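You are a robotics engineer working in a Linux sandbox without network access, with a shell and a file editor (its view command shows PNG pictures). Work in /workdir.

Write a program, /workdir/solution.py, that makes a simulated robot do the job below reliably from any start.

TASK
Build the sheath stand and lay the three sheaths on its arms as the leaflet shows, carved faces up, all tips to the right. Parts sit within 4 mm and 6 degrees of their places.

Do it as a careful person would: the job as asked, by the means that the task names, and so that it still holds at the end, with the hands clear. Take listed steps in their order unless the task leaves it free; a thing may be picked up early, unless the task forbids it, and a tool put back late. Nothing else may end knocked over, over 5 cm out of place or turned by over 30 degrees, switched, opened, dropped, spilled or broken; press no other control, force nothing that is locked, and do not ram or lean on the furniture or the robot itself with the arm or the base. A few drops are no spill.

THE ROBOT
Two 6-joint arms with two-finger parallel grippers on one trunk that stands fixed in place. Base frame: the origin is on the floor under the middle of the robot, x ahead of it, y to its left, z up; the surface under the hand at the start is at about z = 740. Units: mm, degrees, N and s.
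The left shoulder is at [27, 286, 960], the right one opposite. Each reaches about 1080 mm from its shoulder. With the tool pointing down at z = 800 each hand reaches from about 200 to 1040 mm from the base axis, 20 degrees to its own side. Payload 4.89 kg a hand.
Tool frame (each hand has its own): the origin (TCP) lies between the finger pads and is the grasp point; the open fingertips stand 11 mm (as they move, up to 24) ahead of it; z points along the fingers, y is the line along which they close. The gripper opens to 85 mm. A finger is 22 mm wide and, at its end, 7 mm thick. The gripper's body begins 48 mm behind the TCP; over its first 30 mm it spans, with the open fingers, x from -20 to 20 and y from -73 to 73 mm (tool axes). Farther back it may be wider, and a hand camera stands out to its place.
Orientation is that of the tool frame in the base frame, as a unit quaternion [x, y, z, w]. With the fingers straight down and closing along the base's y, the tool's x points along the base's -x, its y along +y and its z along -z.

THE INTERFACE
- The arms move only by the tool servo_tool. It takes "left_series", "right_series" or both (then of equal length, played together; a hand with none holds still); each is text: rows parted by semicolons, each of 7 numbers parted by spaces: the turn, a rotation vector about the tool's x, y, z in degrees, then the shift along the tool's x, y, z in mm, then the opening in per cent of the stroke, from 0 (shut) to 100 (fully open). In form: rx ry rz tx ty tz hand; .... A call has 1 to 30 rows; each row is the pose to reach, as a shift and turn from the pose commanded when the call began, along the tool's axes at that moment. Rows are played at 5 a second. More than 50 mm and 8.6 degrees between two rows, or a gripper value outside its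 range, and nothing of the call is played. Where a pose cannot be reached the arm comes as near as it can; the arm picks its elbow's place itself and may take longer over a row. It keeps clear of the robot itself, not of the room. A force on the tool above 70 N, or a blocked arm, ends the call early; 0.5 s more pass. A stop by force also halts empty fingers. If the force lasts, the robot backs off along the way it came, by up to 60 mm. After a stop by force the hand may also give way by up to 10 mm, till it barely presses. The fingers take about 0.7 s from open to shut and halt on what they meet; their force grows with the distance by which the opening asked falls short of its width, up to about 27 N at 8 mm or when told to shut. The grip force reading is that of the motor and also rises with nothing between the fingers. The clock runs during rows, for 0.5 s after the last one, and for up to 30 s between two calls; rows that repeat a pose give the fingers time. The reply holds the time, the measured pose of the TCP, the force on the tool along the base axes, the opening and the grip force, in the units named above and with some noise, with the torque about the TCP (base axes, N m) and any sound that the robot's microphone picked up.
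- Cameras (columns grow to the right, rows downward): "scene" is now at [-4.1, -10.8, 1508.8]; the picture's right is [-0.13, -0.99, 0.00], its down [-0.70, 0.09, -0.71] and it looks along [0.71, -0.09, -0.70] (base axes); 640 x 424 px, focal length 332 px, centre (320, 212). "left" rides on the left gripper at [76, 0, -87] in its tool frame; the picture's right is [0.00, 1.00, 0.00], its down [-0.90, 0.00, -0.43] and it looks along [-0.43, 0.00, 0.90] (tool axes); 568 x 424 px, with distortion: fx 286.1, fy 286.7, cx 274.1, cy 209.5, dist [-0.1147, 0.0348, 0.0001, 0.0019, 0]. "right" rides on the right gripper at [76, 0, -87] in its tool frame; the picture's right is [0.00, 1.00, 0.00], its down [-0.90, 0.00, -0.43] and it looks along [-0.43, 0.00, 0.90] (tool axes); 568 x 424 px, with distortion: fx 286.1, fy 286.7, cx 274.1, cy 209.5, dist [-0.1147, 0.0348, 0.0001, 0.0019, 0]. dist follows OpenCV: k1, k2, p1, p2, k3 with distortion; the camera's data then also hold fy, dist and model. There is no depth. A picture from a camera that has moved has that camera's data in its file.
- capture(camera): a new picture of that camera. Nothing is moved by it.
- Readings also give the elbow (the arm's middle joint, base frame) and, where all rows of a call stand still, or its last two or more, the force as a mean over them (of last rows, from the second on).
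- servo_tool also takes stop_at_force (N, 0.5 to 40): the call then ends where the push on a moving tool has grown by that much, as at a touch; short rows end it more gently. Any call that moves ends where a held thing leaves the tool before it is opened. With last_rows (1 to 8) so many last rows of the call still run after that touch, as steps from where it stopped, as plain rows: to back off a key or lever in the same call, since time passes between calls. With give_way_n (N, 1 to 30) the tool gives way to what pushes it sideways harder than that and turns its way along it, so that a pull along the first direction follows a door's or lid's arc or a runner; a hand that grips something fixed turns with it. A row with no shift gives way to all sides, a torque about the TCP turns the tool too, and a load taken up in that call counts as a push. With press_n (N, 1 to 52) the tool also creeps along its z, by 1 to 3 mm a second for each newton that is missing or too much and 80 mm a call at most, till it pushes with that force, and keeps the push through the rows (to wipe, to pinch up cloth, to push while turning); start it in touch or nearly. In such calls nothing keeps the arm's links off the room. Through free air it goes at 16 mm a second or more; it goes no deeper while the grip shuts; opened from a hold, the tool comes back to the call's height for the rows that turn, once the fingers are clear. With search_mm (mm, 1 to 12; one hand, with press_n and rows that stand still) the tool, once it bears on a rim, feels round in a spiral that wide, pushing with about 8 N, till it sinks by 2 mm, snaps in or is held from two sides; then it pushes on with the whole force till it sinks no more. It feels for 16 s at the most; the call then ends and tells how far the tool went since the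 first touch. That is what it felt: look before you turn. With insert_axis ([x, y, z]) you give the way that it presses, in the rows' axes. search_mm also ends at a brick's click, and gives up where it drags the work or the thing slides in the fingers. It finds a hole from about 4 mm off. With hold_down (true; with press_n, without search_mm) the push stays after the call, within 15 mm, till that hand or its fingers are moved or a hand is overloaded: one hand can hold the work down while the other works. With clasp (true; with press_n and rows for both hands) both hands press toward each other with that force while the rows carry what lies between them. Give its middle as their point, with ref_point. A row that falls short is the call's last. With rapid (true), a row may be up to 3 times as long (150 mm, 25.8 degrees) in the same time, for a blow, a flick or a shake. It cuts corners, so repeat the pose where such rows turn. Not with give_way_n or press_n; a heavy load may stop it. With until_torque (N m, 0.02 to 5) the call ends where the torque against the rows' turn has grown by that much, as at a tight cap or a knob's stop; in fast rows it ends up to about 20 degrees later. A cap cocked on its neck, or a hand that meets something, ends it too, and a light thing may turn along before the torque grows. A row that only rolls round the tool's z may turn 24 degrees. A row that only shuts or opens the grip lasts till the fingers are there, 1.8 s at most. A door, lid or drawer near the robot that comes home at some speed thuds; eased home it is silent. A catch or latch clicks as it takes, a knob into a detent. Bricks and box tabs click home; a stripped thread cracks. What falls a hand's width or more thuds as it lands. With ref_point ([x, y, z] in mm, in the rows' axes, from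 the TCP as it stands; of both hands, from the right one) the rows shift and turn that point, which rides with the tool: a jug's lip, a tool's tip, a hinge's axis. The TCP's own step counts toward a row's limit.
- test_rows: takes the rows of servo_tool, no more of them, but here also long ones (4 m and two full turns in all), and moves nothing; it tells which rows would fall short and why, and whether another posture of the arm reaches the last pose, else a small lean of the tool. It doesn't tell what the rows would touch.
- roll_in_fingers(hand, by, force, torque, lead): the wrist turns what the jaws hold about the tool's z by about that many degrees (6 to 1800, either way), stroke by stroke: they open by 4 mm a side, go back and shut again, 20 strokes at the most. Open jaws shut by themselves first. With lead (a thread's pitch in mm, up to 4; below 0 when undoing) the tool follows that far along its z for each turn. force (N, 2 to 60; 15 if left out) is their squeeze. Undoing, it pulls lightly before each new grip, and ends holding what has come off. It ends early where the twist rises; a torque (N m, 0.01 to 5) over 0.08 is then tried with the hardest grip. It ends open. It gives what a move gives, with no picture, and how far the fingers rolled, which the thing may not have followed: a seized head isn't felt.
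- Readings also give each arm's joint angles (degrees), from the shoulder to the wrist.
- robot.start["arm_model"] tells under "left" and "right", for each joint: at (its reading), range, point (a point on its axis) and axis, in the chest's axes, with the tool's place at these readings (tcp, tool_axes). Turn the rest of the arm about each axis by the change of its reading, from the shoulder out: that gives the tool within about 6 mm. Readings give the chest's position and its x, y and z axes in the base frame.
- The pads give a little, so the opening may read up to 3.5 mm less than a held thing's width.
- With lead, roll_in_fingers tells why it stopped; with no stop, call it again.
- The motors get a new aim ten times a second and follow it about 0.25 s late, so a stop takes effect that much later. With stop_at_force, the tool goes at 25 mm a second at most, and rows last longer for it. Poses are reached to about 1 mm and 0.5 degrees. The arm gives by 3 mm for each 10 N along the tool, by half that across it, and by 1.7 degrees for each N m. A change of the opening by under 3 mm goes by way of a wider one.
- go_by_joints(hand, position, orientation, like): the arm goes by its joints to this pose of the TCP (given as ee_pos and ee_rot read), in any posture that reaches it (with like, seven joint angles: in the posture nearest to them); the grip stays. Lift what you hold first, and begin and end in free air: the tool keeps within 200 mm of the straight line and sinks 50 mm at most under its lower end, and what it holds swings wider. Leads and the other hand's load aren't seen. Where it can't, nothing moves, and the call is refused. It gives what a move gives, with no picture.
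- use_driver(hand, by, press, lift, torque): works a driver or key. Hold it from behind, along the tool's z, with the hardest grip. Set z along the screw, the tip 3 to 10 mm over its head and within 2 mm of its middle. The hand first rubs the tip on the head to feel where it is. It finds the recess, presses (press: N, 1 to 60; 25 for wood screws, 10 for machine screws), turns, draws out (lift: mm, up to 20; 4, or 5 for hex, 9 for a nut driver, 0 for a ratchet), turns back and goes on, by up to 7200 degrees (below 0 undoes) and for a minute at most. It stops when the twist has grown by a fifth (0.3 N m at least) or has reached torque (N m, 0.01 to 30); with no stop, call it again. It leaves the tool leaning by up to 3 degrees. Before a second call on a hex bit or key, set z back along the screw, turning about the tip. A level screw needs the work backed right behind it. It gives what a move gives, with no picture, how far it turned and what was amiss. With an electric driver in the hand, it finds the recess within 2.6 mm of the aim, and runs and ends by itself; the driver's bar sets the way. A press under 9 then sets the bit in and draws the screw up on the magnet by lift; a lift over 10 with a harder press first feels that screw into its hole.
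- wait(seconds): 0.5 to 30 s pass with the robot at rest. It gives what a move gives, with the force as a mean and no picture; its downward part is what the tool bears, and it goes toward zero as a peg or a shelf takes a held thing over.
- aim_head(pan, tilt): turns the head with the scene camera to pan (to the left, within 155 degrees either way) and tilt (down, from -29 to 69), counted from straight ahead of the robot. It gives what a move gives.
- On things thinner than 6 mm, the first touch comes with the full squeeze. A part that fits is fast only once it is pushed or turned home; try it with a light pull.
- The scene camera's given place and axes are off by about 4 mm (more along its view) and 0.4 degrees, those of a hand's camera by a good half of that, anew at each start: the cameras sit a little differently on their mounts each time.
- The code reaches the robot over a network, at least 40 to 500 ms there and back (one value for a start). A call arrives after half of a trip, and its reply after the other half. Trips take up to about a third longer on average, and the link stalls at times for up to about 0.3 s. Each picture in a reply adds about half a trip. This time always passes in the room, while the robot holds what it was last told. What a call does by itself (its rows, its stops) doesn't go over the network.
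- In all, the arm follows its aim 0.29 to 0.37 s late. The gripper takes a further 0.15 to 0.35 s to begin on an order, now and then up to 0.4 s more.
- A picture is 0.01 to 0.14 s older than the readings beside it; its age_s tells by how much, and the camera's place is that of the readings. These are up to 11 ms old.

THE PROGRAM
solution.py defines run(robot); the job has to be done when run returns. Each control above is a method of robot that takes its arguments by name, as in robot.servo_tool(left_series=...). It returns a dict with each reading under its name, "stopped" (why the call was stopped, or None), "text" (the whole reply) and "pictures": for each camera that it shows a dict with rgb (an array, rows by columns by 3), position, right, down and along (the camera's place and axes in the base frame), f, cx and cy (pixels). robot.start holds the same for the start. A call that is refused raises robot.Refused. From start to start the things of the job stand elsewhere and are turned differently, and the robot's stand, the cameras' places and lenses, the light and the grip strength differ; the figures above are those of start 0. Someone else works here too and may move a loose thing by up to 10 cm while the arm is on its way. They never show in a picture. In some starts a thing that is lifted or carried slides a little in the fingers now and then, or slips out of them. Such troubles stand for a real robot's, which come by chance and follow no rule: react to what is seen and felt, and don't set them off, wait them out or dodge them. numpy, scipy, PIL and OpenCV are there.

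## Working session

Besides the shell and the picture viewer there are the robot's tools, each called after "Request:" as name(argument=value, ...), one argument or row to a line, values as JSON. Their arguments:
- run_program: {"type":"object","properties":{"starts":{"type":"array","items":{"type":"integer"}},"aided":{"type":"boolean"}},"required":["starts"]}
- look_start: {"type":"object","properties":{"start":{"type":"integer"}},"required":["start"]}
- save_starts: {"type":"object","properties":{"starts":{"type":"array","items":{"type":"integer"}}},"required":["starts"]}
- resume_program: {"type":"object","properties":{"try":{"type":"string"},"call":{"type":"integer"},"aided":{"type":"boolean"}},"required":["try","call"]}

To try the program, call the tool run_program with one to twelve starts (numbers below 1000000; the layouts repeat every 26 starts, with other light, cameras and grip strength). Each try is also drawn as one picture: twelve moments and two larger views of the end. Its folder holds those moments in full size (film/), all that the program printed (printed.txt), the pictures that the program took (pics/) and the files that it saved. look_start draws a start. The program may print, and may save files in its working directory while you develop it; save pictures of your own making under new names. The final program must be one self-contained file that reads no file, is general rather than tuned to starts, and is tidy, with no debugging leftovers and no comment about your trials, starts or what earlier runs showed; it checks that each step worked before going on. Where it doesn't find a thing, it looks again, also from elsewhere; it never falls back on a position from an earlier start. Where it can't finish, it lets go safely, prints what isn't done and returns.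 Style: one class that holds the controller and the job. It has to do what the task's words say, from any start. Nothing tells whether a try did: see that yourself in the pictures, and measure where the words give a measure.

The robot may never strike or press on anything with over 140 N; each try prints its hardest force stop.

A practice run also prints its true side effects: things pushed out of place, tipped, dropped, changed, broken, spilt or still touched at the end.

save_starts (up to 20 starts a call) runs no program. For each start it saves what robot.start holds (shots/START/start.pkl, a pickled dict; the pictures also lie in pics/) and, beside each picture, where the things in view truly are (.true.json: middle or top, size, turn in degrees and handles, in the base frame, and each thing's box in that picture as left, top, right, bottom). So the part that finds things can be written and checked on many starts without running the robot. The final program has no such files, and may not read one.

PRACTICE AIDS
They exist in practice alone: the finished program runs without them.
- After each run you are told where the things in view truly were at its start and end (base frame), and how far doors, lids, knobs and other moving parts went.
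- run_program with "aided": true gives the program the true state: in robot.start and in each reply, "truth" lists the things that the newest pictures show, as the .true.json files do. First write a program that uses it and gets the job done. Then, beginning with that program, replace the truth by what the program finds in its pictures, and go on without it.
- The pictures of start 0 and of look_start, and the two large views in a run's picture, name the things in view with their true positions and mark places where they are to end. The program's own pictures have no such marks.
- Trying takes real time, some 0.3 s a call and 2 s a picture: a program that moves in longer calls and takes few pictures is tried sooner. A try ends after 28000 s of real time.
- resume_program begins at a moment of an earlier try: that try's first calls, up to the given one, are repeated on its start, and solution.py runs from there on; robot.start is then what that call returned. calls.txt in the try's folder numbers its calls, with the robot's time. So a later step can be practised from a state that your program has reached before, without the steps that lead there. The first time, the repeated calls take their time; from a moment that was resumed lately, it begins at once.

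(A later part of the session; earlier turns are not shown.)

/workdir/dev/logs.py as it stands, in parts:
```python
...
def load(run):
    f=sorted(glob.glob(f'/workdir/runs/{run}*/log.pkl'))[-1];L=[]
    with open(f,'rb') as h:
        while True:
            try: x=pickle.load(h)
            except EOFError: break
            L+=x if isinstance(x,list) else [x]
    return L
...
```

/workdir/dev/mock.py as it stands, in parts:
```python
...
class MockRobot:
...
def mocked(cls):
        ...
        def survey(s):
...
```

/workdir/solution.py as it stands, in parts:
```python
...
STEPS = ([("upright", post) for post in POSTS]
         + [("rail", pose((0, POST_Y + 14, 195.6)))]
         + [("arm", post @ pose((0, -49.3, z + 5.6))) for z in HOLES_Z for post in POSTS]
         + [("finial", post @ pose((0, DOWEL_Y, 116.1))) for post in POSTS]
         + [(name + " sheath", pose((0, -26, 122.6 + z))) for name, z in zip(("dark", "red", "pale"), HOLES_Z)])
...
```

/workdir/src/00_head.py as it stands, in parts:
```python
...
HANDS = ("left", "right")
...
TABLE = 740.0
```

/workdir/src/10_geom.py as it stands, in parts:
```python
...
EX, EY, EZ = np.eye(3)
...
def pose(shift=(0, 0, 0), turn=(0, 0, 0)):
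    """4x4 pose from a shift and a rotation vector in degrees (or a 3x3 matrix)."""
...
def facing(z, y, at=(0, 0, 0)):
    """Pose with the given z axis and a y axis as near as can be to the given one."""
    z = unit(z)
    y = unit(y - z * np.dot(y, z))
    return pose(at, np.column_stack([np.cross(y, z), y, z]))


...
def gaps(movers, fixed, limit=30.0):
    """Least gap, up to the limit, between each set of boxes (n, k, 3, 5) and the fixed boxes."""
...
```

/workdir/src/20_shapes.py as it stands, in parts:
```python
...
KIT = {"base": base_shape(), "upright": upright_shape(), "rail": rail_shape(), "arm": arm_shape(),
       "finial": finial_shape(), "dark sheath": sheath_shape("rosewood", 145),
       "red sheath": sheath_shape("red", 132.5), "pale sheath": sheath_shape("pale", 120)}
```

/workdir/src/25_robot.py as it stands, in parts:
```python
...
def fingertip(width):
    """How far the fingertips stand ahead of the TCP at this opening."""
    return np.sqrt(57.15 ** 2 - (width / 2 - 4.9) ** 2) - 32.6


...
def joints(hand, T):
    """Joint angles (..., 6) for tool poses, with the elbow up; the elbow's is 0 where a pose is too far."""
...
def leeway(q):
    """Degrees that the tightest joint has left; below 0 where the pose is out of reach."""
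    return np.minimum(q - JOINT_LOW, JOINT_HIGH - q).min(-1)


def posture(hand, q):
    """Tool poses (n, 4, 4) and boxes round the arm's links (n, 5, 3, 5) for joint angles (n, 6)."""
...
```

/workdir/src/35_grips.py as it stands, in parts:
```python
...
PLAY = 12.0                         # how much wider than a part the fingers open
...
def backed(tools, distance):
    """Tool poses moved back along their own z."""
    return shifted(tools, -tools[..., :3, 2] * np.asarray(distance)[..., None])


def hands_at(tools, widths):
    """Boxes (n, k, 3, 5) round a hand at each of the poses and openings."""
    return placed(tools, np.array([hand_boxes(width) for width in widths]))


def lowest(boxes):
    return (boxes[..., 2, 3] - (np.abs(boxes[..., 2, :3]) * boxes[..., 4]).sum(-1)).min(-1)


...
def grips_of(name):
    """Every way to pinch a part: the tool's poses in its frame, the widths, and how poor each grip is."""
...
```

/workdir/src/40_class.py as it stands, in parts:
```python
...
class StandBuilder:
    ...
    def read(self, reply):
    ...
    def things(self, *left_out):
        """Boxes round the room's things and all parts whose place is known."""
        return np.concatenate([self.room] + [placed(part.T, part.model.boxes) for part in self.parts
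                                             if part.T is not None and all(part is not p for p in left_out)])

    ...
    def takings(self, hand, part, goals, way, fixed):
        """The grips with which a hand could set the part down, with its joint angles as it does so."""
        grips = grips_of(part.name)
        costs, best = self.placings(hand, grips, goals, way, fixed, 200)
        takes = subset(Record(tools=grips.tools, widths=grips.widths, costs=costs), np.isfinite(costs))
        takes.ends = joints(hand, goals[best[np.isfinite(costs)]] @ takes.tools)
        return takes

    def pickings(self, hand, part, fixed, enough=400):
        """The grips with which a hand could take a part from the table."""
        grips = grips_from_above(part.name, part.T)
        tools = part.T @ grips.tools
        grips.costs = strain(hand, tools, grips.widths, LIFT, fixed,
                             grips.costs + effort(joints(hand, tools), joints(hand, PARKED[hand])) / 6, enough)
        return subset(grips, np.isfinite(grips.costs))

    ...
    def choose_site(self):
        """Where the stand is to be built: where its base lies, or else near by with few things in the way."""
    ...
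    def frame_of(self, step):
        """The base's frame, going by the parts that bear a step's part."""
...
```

```bash
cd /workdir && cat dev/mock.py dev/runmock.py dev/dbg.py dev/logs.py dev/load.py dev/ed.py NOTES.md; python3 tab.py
```

```text
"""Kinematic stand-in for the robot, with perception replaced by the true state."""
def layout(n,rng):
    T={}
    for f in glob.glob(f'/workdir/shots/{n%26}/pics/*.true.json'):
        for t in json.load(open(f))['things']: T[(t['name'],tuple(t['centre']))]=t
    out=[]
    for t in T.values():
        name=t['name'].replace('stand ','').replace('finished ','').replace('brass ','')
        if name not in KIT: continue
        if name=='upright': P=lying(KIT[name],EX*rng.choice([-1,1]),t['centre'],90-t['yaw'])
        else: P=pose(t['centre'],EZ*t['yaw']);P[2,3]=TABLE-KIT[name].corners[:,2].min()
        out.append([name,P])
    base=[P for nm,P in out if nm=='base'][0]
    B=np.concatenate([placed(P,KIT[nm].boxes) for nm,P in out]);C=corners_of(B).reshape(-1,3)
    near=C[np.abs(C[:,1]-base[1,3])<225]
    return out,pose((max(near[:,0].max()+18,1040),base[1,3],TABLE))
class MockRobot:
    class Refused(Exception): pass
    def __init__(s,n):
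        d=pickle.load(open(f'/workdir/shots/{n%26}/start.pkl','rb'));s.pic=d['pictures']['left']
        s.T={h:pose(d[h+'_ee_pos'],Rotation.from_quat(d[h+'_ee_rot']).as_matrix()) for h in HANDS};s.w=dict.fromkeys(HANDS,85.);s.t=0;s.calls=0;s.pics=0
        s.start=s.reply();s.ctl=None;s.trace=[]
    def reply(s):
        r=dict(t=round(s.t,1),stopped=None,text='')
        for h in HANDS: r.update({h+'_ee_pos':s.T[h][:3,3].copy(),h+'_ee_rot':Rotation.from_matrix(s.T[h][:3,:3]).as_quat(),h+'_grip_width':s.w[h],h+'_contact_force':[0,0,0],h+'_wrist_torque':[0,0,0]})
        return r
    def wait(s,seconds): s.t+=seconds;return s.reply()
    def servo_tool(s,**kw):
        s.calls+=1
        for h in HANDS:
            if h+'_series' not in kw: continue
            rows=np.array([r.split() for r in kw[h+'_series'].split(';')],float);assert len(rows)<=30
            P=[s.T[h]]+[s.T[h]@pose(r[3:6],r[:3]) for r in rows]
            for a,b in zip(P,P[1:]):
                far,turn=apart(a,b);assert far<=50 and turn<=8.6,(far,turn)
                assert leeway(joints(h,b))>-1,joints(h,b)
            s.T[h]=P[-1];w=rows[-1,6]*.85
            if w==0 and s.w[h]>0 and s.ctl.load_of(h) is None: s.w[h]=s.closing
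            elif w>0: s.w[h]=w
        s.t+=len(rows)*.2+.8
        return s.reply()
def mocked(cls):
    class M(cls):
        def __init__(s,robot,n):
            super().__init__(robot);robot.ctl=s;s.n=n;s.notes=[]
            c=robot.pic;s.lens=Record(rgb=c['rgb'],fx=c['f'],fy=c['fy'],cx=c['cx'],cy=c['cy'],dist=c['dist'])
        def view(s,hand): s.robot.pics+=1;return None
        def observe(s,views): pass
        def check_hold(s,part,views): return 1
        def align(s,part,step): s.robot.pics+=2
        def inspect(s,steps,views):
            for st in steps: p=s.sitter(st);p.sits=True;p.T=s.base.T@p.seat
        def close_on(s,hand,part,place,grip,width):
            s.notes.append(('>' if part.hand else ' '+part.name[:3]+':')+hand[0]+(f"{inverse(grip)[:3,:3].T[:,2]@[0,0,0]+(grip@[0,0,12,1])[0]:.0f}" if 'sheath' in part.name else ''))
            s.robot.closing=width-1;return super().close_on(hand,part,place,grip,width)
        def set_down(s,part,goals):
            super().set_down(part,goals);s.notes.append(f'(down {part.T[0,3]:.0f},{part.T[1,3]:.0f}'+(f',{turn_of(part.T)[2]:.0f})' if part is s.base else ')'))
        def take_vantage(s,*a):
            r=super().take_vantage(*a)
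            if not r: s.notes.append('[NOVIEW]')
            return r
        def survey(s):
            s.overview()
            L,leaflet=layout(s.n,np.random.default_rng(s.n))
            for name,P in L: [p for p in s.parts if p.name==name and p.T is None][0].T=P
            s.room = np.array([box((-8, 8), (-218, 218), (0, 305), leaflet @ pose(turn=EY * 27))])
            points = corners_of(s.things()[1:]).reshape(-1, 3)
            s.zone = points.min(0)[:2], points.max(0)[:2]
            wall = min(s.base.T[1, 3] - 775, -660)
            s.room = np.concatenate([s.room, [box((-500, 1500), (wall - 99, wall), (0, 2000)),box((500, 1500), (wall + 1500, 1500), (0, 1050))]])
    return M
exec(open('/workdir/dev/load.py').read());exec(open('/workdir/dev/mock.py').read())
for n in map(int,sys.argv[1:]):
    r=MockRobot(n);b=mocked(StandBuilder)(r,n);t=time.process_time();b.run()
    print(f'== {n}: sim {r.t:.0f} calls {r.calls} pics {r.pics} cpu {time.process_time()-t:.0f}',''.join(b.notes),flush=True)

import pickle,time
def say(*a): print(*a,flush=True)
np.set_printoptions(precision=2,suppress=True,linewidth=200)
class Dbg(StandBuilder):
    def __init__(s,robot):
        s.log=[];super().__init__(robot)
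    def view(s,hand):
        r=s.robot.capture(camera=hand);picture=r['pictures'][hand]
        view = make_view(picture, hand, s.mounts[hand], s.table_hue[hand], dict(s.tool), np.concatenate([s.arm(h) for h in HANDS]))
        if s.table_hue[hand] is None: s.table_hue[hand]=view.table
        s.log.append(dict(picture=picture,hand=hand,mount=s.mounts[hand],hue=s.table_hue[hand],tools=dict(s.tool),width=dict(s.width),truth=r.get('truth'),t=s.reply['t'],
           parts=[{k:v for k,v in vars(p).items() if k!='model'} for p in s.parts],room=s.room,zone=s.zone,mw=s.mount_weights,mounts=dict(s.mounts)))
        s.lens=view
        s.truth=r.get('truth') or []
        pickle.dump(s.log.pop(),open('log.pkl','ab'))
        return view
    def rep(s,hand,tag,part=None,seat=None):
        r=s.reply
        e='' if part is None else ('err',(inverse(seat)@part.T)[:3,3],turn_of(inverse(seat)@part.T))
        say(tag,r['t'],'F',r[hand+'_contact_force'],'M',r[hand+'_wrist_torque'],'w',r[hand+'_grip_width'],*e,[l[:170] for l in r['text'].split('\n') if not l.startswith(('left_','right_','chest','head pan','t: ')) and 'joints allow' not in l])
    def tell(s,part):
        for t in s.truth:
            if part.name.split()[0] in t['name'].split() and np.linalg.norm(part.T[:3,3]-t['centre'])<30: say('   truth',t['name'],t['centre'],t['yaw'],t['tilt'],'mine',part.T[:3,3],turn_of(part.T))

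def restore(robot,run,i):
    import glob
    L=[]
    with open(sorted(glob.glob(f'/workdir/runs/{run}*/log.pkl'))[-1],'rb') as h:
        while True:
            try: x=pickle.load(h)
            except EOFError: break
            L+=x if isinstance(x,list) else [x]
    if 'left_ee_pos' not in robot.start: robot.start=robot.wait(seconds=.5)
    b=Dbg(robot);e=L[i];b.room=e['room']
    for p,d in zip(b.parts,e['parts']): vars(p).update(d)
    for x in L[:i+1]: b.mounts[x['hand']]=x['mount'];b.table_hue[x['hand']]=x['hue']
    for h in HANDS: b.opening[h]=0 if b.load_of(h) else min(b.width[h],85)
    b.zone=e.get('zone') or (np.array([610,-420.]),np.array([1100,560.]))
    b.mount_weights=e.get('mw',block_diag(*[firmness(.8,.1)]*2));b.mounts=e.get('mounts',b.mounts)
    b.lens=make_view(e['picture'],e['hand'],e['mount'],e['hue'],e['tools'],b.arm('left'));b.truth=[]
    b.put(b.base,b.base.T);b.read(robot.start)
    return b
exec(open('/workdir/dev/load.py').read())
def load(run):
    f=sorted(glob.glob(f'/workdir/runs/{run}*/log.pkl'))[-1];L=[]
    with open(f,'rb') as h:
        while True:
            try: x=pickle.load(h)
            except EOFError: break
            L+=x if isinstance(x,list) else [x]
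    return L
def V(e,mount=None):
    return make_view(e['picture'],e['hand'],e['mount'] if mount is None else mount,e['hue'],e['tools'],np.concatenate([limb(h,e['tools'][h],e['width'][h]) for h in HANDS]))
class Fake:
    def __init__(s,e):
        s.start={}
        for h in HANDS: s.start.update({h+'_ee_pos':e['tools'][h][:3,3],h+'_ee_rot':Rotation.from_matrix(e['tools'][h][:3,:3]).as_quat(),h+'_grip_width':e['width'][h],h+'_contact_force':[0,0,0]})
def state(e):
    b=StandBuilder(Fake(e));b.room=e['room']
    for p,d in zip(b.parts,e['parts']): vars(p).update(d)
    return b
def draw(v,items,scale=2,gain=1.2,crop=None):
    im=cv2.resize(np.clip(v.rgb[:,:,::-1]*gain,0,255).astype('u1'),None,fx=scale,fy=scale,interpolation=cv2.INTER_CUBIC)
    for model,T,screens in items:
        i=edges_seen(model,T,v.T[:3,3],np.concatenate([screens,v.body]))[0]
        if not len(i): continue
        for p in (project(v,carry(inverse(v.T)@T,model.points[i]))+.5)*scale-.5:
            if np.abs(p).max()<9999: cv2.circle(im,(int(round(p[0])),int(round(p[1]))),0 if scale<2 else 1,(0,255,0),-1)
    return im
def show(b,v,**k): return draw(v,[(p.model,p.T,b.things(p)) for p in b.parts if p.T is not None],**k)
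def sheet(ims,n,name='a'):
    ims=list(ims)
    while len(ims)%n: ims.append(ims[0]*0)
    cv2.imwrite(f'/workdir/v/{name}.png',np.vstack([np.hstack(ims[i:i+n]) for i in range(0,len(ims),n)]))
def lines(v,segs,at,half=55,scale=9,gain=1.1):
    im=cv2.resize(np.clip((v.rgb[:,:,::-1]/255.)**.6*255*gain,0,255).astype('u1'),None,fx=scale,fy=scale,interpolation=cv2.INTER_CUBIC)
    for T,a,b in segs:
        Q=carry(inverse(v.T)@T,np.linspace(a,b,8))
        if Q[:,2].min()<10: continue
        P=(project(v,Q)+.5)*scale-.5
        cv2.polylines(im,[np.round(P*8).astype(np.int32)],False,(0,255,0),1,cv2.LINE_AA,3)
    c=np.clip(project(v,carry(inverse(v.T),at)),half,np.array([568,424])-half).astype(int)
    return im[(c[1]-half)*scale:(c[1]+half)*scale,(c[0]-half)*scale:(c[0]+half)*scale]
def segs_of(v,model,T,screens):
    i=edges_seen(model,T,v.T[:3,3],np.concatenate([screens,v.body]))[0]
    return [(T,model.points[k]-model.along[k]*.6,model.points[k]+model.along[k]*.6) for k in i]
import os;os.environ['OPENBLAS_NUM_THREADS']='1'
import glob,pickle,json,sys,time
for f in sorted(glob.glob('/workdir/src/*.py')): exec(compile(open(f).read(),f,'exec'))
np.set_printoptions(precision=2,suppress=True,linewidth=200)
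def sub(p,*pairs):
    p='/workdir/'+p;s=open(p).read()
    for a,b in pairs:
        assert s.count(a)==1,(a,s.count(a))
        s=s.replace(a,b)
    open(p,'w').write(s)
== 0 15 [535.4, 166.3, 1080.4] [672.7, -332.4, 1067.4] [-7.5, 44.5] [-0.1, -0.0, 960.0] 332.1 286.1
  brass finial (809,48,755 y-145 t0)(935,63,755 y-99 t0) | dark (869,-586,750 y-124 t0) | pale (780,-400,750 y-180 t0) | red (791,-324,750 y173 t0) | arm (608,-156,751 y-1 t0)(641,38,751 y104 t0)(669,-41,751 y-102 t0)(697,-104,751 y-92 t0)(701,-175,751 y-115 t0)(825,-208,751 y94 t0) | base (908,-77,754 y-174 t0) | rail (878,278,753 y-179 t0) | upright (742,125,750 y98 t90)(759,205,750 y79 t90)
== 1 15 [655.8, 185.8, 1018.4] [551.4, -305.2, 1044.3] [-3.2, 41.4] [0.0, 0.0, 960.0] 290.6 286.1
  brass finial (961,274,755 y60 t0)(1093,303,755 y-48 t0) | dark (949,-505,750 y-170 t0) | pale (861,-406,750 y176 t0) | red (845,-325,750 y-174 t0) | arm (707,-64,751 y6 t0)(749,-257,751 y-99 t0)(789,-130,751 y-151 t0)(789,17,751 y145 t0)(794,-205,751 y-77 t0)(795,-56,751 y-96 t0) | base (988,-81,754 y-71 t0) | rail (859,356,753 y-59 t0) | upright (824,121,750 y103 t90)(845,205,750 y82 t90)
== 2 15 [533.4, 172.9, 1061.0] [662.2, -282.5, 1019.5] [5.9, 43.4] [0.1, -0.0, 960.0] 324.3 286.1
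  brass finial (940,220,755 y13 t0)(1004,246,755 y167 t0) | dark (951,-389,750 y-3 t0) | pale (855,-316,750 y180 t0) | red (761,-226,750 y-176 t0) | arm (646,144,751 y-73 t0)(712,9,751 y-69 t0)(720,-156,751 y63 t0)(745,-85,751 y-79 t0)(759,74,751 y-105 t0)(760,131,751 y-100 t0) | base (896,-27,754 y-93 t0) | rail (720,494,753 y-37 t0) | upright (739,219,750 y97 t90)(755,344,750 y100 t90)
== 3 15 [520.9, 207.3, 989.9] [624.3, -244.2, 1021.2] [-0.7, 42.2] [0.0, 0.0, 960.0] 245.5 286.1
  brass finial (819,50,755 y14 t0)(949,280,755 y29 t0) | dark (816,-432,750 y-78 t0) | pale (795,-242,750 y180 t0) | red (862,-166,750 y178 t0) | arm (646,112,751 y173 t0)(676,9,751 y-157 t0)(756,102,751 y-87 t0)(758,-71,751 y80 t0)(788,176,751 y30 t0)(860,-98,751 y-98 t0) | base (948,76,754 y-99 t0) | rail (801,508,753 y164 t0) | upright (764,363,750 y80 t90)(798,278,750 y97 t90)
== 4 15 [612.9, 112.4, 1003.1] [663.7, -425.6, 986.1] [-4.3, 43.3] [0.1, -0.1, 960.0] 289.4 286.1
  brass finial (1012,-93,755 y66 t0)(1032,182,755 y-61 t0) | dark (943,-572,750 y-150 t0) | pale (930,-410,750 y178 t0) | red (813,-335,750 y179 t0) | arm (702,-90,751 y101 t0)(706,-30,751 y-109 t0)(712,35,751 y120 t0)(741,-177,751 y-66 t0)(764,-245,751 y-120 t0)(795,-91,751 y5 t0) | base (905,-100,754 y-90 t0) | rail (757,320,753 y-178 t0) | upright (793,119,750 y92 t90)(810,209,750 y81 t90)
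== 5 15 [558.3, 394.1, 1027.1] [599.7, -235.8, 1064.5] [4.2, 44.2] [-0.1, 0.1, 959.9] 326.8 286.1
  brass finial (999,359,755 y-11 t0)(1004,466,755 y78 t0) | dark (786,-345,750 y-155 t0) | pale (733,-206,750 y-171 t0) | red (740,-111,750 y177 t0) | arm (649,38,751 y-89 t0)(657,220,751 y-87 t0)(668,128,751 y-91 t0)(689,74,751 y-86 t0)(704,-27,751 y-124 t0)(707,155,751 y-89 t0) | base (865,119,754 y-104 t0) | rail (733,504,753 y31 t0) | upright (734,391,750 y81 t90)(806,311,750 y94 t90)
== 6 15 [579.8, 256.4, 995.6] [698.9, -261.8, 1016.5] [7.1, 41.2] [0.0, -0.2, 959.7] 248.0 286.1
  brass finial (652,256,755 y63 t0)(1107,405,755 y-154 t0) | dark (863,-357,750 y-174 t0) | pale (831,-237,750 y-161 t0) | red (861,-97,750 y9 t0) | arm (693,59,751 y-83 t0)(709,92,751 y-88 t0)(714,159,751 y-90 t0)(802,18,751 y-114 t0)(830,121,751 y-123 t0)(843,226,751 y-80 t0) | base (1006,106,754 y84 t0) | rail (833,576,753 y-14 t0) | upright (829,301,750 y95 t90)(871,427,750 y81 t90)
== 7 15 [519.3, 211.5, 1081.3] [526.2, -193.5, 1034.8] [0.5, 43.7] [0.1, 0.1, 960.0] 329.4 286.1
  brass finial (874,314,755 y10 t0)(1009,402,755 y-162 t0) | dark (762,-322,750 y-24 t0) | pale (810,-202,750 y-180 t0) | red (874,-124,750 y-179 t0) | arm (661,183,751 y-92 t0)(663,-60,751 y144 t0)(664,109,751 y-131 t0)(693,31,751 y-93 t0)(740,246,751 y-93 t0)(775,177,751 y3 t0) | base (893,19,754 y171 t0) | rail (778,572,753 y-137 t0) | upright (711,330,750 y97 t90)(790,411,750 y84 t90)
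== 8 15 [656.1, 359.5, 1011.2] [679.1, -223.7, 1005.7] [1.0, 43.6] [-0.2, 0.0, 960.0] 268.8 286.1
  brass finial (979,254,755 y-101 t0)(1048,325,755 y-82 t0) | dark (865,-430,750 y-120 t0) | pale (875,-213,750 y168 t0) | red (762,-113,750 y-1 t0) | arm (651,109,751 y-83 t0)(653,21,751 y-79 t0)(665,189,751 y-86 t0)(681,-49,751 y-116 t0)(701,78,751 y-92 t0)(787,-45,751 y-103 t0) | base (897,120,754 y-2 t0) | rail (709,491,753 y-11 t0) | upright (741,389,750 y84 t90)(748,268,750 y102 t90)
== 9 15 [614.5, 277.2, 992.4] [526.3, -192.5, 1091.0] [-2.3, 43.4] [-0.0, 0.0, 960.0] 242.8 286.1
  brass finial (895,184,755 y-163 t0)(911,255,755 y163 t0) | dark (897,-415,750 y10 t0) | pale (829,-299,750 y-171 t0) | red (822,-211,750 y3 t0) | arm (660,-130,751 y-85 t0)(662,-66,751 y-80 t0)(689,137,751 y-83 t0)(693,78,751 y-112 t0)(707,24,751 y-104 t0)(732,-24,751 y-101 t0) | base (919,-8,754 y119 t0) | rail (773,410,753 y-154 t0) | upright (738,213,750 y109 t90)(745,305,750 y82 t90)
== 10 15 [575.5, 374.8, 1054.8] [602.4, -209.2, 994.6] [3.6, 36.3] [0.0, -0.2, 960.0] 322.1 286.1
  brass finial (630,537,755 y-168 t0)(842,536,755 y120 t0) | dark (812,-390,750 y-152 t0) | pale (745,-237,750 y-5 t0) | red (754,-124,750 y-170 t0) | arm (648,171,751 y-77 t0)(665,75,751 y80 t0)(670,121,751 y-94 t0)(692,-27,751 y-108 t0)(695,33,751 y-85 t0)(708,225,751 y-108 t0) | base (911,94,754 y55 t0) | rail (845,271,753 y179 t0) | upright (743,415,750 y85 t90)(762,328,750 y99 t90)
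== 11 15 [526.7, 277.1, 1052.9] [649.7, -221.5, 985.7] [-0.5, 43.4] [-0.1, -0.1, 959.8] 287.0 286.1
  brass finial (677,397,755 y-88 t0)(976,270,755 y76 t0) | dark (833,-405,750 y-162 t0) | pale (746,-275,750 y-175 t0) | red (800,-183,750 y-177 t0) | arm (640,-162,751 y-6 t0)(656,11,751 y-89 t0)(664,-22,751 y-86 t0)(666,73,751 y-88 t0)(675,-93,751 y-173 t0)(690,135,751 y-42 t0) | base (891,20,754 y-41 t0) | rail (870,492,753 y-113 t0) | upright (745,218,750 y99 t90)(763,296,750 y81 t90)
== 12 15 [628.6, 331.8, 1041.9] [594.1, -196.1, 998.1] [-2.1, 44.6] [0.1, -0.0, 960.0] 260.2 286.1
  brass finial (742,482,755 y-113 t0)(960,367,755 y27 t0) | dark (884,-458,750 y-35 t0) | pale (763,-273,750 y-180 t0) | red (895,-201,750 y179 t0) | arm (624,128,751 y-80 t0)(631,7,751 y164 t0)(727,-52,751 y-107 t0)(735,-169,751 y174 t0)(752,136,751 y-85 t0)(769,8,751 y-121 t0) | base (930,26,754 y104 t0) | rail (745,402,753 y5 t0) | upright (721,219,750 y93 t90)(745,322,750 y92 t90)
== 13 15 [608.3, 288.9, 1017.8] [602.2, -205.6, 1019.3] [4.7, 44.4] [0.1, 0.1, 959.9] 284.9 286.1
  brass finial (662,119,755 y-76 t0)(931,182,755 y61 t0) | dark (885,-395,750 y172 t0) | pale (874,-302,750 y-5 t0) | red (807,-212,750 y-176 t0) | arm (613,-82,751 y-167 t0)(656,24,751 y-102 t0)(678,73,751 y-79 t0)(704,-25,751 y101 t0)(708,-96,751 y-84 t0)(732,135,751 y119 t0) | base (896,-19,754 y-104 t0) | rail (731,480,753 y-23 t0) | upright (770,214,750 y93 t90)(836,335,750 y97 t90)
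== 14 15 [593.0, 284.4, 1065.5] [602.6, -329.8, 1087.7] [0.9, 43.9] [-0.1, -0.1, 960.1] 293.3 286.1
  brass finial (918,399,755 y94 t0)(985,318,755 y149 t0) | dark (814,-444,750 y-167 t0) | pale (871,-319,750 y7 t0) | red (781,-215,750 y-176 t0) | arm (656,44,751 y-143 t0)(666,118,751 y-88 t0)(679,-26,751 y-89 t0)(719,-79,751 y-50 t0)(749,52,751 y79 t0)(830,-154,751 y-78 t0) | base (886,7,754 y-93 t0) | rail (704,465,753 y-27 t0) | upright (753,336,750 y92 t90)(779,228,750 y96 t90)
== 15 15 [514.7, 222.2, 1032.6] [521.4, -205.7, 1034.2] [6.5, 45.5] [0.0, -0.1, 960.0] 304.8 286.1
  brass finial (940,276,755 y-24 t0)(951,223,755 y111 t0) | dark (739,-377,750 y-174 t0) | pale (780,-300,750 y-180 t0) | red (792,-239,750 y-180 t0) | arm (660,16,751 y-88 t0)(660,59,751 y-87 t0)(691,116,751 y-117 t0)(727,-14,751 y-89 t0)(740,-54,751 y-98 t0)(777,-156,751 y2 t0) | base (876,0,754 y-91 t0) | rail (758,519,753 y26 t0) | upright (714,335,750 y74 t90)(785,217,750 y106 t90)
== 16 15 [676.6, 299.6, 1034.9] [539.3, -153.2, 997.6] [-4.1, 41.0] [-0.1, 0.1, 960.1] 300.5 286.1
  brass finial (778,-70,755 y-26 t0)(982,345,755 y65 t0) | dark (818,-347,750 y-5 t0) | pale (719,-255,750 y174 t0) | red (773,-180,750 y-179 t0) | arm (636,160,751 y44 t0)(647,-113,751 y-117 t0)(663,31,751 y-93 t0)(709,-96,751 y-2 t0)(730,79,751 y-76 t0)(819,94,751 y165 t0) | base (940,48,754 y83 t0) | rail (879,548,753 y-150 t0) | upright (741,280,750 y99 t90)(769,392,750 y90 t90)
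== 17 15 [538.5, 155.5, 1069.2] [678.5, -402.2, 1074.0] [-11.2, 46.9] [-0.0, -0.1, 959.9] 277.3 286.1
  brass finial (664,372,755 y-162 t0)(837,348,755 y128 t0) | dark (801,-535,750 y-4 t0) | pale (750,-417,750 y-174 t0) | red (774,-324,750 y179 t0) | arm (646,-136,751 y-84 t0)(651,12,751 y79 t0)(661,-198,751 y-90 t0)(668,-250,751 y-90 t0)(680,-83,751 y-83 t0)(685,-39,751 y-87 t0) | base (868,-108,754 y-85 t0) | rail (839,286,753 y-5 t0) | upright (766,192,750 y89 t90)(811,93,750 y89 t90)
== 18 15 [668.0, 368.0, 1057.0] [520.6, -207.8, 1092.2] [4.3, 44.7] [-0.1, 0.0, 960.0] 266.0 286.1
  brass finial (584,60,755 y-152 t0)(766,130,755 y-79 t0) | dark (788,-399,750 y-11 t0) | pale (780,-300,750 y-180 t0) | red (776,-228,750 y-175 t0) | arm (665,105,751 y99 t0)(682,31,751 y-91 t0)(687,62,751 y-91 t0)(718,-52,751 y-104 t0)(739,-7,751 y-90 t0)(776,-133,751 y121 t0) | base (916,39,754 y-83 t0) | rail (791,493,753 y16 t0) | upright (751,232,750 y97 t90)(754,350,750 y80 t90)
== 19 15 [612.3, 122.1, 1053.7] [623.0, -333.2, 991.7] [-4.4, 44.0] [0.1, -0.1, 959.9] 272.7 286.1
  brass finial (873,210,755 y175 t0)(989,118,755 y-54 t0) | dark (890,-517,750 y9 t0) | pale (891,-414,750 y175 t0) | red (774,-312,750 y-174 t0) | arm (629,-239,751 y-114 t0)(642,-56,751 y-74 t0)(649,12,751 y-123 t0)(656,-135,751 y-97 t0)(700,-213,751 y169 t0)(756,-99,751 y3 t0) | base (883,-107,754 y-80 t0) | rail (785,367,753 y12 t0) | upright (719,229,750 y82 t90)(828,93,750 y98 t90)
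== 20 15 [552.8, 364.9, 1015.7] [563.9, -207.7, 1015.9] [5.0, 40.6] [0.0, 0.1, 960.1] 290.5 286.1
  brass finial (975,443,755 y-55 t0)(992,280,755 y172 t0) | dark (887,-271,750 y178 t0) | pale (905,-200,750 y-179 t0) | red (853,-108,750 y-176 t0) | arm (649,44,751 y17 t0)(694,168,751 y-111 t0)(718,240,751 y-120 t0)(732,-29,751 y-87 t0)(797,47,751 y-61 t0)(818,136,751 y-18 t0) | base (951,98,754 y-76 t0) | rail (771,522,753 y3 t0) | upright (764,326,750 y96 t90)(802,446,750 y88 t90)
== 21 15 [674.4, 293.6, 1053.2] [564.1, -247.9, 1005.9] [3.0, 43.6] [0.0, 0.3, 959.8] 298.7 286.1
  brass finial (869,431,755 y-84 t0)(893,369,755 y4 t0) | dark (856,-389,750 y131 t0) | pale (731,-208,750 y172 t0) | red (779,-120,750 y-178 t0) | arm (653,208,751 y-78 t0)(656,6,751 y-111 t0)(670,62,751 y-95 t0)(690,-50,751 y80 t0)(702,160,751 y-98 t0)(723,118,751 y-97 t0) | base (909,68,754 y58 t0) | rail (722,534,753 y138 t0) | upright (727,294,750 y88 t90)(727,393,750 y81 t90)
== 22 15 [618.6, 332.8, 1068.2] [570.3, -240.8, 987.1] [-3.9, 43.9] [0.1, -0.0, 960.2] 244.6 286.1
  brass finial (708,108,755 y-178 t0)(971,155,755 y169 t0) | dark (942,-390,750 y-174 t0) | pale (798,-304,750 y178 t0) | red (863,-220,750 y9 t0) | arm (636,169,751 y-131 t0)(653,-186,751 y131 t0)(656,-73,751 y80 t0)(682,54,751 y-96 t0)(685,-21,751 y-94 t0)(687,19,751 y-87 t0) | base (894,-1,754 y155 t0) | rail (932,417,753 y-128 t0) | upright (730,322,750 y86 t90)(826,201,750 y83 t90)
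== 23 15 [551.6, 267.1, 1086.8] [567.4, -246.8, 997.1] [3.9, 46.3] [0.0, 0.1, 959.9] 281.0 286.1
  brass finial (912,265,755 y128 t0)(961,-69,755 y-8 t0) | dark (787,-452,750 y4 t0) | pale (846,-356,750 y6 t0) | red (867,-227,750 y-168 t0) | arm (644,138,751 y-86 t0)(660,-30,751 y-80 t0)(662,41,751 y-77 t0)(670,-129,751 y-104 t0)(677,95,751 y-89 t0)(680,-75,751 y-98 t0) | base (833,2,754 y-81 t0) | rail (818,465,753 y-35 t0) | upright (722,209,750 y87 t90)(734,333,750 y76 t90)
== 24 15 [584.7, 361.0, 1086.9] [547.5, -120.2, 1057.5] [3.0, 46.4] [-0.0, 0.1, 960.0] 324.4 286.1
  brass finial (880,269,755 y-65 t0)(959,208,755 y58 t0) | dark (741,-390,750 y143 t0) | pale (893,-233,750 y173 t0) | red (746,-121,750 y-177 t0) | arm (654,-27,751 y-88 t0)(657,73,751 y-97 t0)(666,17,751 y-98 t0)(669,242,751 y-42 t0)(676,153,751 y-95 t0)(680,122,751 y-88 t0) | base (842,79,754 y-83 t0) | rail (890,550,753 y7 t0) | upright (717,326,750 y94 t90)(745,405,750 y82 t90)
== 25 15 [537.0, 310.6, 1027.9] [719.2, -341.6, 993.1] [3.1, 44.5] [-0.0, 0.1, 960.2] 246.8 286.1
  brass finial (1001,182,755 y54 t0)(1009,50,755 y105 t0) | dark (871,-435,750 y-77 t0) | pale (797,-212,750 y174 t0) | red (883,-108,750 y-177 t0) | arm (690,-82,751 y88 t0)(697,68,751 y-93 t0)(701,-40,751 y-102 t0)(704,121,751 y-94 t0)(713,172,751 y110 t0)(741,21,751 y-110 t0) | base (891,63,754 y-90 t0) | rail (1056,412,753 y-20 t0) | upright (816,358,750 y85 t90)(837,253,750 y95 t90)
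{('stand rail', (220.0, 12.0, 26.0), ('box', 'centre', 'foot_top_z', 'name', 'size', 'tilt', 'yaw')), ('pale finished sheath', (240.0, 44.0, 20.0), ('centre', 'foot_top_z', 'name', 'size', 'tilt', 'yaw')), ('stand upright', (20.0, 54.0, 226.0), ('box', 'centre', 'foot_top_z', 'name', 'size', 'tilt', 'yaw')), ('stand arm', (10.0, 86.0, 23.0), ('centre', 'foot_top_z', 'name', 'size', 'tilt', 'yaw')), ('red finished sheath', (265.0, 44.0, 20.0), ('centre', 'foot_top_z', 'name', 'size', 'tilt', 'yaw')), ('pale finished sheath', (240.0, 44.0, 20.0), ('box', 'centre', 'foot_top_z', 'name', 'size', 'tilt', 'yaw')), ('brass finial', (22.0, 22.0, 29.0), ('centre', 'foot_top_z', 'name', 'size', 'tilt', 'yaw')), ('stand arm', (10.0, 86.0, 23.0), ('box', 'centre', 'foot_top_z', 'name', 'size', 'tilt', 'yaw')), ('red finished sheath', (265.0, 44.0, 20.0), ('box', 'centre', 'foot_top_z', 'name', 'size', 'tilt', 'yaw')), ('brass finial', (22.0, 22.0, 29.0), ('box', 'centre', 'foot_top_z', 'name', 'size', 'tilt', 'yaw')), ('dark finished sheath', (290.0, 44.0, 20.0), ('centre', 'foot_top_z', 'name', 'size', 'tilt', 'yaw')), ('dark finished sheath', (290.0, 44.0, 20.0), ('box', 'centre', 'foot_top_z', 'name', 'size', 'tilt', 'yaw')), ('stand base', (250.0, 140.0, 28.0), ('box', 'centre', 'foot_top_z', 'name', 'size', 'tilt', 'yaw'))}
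```

View /workdir/start0/pics/000_scene.png

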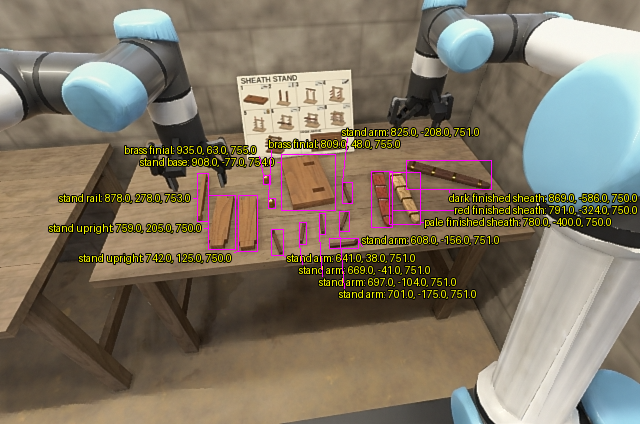

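```bash
cd /workdir && cat > dev/t.py <<'EOF'
exec(open('/workdir/dev/load.py').read());exec(open('/workdir/dev/mock.py').read())
n=int(sys.argv[1])
r=MockRobot(n);b=mocked(StandBuilder)(r,n);b.survey();b.site=b.choose_site();b.base.T=b.site
for st in STEPS[:11]:
    p=[p for p in b.parts if p.name==st.name and p.step is None][0];p.step=st;p.seat=st.seat;p.T=b.base.T@st.seat;p.sits=True
for st in STEPS[11:]:
    part=[p for p in b.parts if p.name==st.name][0]
    f=st.joint;way=f.way@b.base.T[:3,:3].T;goals=b.frame_of(st)@st.seat@KIT[st.name].twins@f.lean
    fixed=b.things(part)
    for h in HANDS:
        t=b.takings(h,part,goals,way,fixed);pk=b.pickings(h,part,fixed)
        print(st.name,h,len(t.costs),len(pk.costs))
        for k in np.argsort(t.costs)[:6]: print('   ',t.tools[k][:3,3],t.tools[k][:3,2],t.tools[k][:3,1],t.costs[k].round(1))
        g=grips_of(part.name);tools=goals[0]@g.tools
        sel=[k for k in range(len(tools)) if abs(g.tools[k][2,1])>.9 and g.tools[k][1,2]>.98 and abs(g.tools[k][0,3])<3]
        for k in sel:
            T=tools[k][None];q=joints(h,T);H=hands_at(T,[g.widths[k]+PLAY]);L=posture(h,q)[1]
            print('  front',g.tools[k][:3,2],g.tools[k][:3,1],q[0],leeway(q),'gaps',gaps(H[:,:4],fixed),gaps(H[:,4:],fixed),gaps(L,fixed),lowest(H)-TABLE,lowest(L)-TABLE)
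    part.step=st;part.seat=st.seat;part.T=b.base.T@st.seat
EOF
python3 dev/t.py 2
```

```text
dark sheath left 0 0
  front [0.17 0.98 0.  ] [0. 0. 1.] [ 23.02  70.62  69.26 214.91  99.35 -84.85] [34.38] gaps [30.] [24.51] [30.] [46.15] [-7.32]
  front [0. 1. 0.] [0. 0. 1.] [ 26.54  72.29  64.66 210.65 112.69 -83.57] [32.31] gaps [30.] [25.77] [30.] [47.07] [-6.24]
  front [-0.17  0.98  0.  ] [0. 0. 1.] [ 29.62  75.13  57.64 204.52 125.55 -81.81] [19.45] gaps [30.] [24.51] [30.] [46.15] [-6.95]
  front [0.17 0.98 0.  ] [ 0.  0. -1.] [ 23.02  70.62  69.26 214.91  99.35  95.15] [34.38] gaps [30.] [24.51] [30.] [46.15] [-7.32]
  front [0. 1. 0.] [ 0.  0. -1.] [ 26.54  72.29  64.66 210.65 112.69  96.43] [32.31] gaps [30.] [25.77] [30.] [47.07] [-6.24]
  front [-0.17  0.98  0.  ] [ 0.  0. -1.] [ 29.62  75.13  57.64 204.52 125.55  98.19] [19.45] gaps [30.] [24.51] [30.] [46.15] [-6.95]
dark sheath right 0 29
  front [0.17 0.98 0.  ] [0. 0. 1.] [ 27.62  73.41  61.75 205.91 129.34  99.82] [15.66] gaps [30.] [24.51] [30.] [46.15] [-6.74]
  front [0. 1. 0.] [0. 0. 1.] [ 24.62  70.64  68.78 212.6  116.6   97.71] [28.4] gaps [30.] [25.77] [13.01] [47.07] [-6.18]
  front [-0.17  0.98  0.  ] [0. 0. 1.] [ 21.09  68.93  73.7  217.44 103.28  96.23] [36.07] gaps [30.] [24.51] [-8.98] [46.15] [-7.32]
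  front [0.17 0.98 0.  ] [ 0.  0. -1.] [ 27.62  73.41  61.75 205.91 129.34 -80.18] [15.66] gaps [30.] [24.51] [30.] [46.15] [-6.74]
  front [0. 1. 0.] [ 0.  0. -1.] [ 24.62  70.64  68.78 212.6  116.6  -82.29] [28.4] gaps [30.] [25.77] [13.01] [47.07] [-6.18]
  front [-0.17  0.98  0.  ] [ 0.  0. -1.] [ 21.09  68.93  73.7  217.44 103.28 -83.77] [36.07] gaps [30.] [24.51] [-8.98] [46.15] [-7.32]
red sheath left 97 39
    [-10.   -12.36   0.  ] [0. 1. 0.] [0. 0. 1.] 1.6
    [-12.15 -12.18   0.  ] [0.17 0.98 0.  ] [0. 0. 1.] 1.6
    [-12.15 -12.18   0.  ] [0.17 0.98 0.  ] [ 0.  0. -1.] 1.6
    [-10.   -12.36   0.  ] [0. 1. 0.] [ 0.  0. -1.] 1.6
    [-20.   -12.36   0.  ] [0. 1. 0.] [0. 0. 1.] 1.6
    [ -2.15 -12.18   0.  ] [0.17 0.98 0.  ] [0. 0. 1.] 1.7
  front [0.17 0.98 0.  ] [0. 0. 1.] [ 23.02  64.76  71.89 211.67  99.35 -84.85] [40.24] gaps [19.6] [16.62] [30.] [101.15] [47.68]
  front [0. 1. 0.] [0. 0. 1.] [ 26.54  66.51  67.34 207.56 112.69 -83.57] [32.31] gaps [19.98] [19.39] [30.] [102.07] [48.76]
  front [-0.17  0.98  0.  ] [0. 0. 1.] [ 29.62  69.42  60.5  201.66 125.55 -81.81] [19.45] gaps [19.6] [18.06] [30.] [101.15] [48.05]
  front [0.17 0.98 0.  ] [ 0.  0. -1.] [ 23.02  64.76  71.89 211.67  99.35  95.15] [40.24] gaps [19.6] [16.62] [30.] [101.15] [47.68]
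  front [0. 1. 0.] [ 0.  0. -1.] [ 26.54  66.51  67.34 207.56 112.69  96.43] [32.31] gaps [19.98] [19.39] [30.] [102.07] [48.76]
  front [-0.17  0.98  0.  ] [ 0.  0. -1.] [ 29.62  69.42  60.5  201.66 125.55  98.19] [19.45] gaps [19.6] [18.06] [30.] [101.15] [48.05]
red sheath right 87 53
    [ -7.85 -12.18   0.  ] [-0.17  0.98  0.  ] [ 0.  0. -1.] 1.6
    [  2.15 -12.18   0.  ] [-0.17  0.98  0.  ] [ 0.  0. -1.] 1.6
    [-17.85 -12.18   0.  ] [-0.17  0.98  0.  ] [ 0.  0. -1.] 1.6
    [ -7.85 -12.18   0.  ] [-0.17  0.98  0.  ] [0. 0. 1.] 1.6
    [-10.   -12.36   0.  ] [0. 1. 0.] [ 0.  0. -1.] 1.6
    [  2.15 -12.18   0.  ] [-0.17  0.98  0.  ] [0. 0. 1.] 1.7
  front [0.17 0.98 0.  ] [0. 0. 1.] [ 27.62  67.67  64.49 202.91 129.34  99.82] [15.66] gaps [19.6] [16.62] [30.] [101.15] [48.26]
  front [0. 1. 0.] [0. 0. 1.] [ 24.62  64.8   71.39 209.36 116.6   97.71] [28.4] gaps [19.98] [19.39] [30.] [102.07] [48.82]
  front [-0.17  0.98  0.  ] [0. 0. 1.] [ 21.09  62.96  76.27 214.05 103.28  96.23] [41.72] gaps [19.6] [18.06] [30.] [101.15] [47.68]
  front [0.17 0.98 0.  ] [ 0.  0. -1.] [ 27.62  67.67  64.49 202.91 129.34 -80.18] [15.66] gaps [19.6] [16.62] [30.] [101.15] [48.26]
  front [0. 1. 0.] [ 0.  0. -1.] [ 24.62  64.8   71.39 209.36 116.6  -82.29] [28.4] gaps [19.98] [19.39] [30.] [102.07] [48.82]
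  front [-0.17  0.98  0.  ] [ 0.  0. -1.] [ 21.09  62.96  76.27 214.05 103.28 -83.77] [41.72] gaps [19.6] [18.06] [30.] [101.15] [47.68]
pale sheath left 104 0
    [-12.15 -12.18   0.  ] [0.17 0.98 0.  ] [0. 0. 1.] 1.5
    [-10.   -12.36   0.  ] [0. 1. 0.] [0. 0. 1.] 1.6
    [-12.15 -12.18   0.  ] [0.17 0.98 0.  ] [ 0.  0. -1.] 1.6
    [-20.   -12.36   0.  ] [0. 1. 0.] [0. 0. 1.] 1.6
    [-10.   -12.36   0.  ] [0. 1. 0.] [ 0.  0. -1.] 1.6
    [ -2.15 -12.18   0.  ] [0.17 0.98 0.  ] [0. 0. 1.] 1.6
  front [0.17 0.98 0.  ] [0. 0. 1.] [ 23.02  59.29  73.4  207.72  99.35 -84.85] [45.65] gaps [19.6] [16.62] [30.] [156.15] [102.68]
  front [0. 1. 0.] [0. 0. 1.] [ 26.54  61.17  68.86 203.74 112.69 -83.57] [32.31] gaps [19.98] [19.39] [30.] [157.07] [103.76]
  front [-0.17  0.98  0.  ] [0. 0. 1.] [ 29.62  64.2   62.11 198.05 125.55 -81.81] [19.45] gaps [19.6] [18.06] [30.] [156.15] [103.05]
  front [0.17 0.98 0.  ] [ 0.  0. -1.] [ 23.02  59.29  73.4  207.72  99.35  95.15] [45.65] gaps [19.6] [16.62] [30.] [156.15] [102.68]
  front [0. 1. 0.] [ 0.  0. -1.] [ 26.54  61.17  68.86 203.74 112.69  96.43] [32.31] gaps [19.98] [19.39] [30.] [157.07] [103.76]
  front [-0.17  0.98  0.  ] [ 0.  0. -1.] [ 29.62  64.2   62.11 198.05 125.55  98.19] [19.45] gaps [19.6] [18.06] [30.] [156.15] [103.05]
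pale sheath right 92 45
    [ -7.85 -12.18   0.  ] [-0.17  0.98  0.  ] [ 0.  0. -1.] 1.5
    [  2.15 -12.18   0.  ] [-0.17  0.98  0.  ] [ 0.  0. -1.] 1.6
    [ -7.85 -12.18   0.  ] [-0.17  0.98  0.  ] [0. 0. 1.] 1.6
    [-17.85 -12.18   0.  ] [-0.17  0.98  0.  ] [ 0.  0. -1.] 1.6
    [ -5.77 -11.62   0.  ] [-0.34  0.94  0.  ] [ 0.  0. -1.] 1.6
    [  2.15 -12.18   0.  ] [-0.17  0.98  0.  ] [0. 0. 1.] 1.6
  front [0.17 0.98 0.  ] [0. 0. 1.] [ 27.62  62.39  66.03 199.17 129.34  99.82] [15.66] gaps [19.6] [16.62] [30.] [156.15] [103.26]
  front [0. 1. 0.] [0. 0. 1.] [ 24.62  59.36  72.86 205.4  116.6   97.71] [28.4] gaps [19.98] [19.39] [30.] [157.07] [103.82]
  front [-0.17  0.98  0.  ] [0. 0. 1.] [ 21.09  57.38  77.74 209.94 103.28  96.23] [41.72] gaps [19.6] [18.06] [30.] [156.15] [102.68]
  front [0.17 0.98 0.  ] [ 0.  0. -1.] [ 27.62  62.39  66.03 199.17 129.34 -80.18] [15.66] gaps [19.6] [16.62] [30.] [156.15] [103.26]
  front [0. 1. 0.] [ 0.  0. -1.] [ 24.62  59.36  72.86 205.4  116.6  -82.29] [28.4] gaps [19.98] [19.39] [30.] [157.07] [103.82]
  front [-0.17  0.98  0.  ] [ 0.  0. -1.] [ 21.09  57.38  77.74 209.94 103.28 -83.77] [41.72] gaps [19.6] [18.06] [30.] [156.15] [102.68]
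```

```bash
cd /workdir && cat > dev/t.py <<'EOF'
exec(open('/workdir/dev/load.py').read());exec(open('/workdir/dev/mock.py').read())
n=int(sys.argv[1])
r=MockRobot(n);b=mocked(StandBuilder)(r,n);b.survey();b.site=b.choose_site();b.base.T=b.site
for st in STEPS[:11]:
    p=[p for p in b.parts if p.name==st.name and p.step is None][0];p.step=st;p.seat=st.seat;p.T=b.base.T@st.seat;p.sits=True
for st in STEPS[11:]:
    part=[p for p in b.parts if p.name==st.name][0]
    fixed=b.things(part);S=b.base.T@st.seat
    res=[]
    for x in range(-60,61,5):
      for th in range(-60,61,5):
        for side in (1,-1):
            z=pose(turn=EY*th)[:3,:3]@-EZ
            g=facing(z,EY*side,np.array([x,0,0])+z*(6-fingertip(38)))
            gap=[]
            for sh in [(0,0,0),(0,0,15),(0,-25,15),(0,-50,15),(0,-75,15)]:
                T=(S@pose(sh)@g)[None]
                gap.append(gaps(hands_at(T,[38]),fixed)[0])
            for back in (0,15):
                for sh in [(0,0,0),(0,-25,0),(0,-50,0)] if back else [(0,0,0)]:
                    T=backed(S@pose(sh)@g,back*2)[None];gap.append(gaps(hands_at(T,[48]),fixed)[0])
            res.append((min(gap),x,th,side,gaps(hands_at(g[None],[48])[:,4:],part.model.boxes)[0]))
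    print(st.name,[(round(float(a),1),*c[:3],round(c[3])) for a,*c in sorted(res)[::-1][:10]])
    part.step=st;part.seat=st.seat;part.T=b.base.T@st.seat
EOF
python3 dev/t.py 2
```

```text
dark sheath [(-3.5, 50, -25, -1, 12), (-3.5, 55, -25, -1, 12), (-3.5, -55, 25, 1, 12), (-3.5, -50, 25, 1, 12), (-3.8, 45, -25, -1, 12), (-3.8, -45, 25, 1, 12), (-4.0, 60, -25, -1, 12), (-4.0, -60, 25, 1, 12), (-4.0, 60, -30, -1, 11), (-4.0, -60, 30, 1, 10)]
red sheath [(-5.6, 25, 0, 1, 23), (-5.6, 25, 0, -1, 23), (-5.6, -10, 0, 1, 23), (-5.6, -10, 0, -1, 23), (-5.6, -45, 0, 1, 23), (-5.6, -45, 0, -1, 23), (-5.6, 20, 0, 1, 23), (-5.6, 20, 0, -1, 23), (-5.6, -15, 0, 1, 23), (-5.6, -15, 0, -1, 23)]
pale sheath [(10.5, 30, 0, 1, 23), (10.5, 30, 0, -1, 23), (10.5, 25, 0, 1, 23), (10.5, 25, 0, -1, 23), (10.5, 20, 0, 1, 23), (10.5, 20, 0, -1, 23), (10.5, 15, 0, 1, 23), (10.5, 15, 0, -1, 23), (10.5, 10, 0, 1, 23), (10.5, 10, 0, -1, 23)]
```

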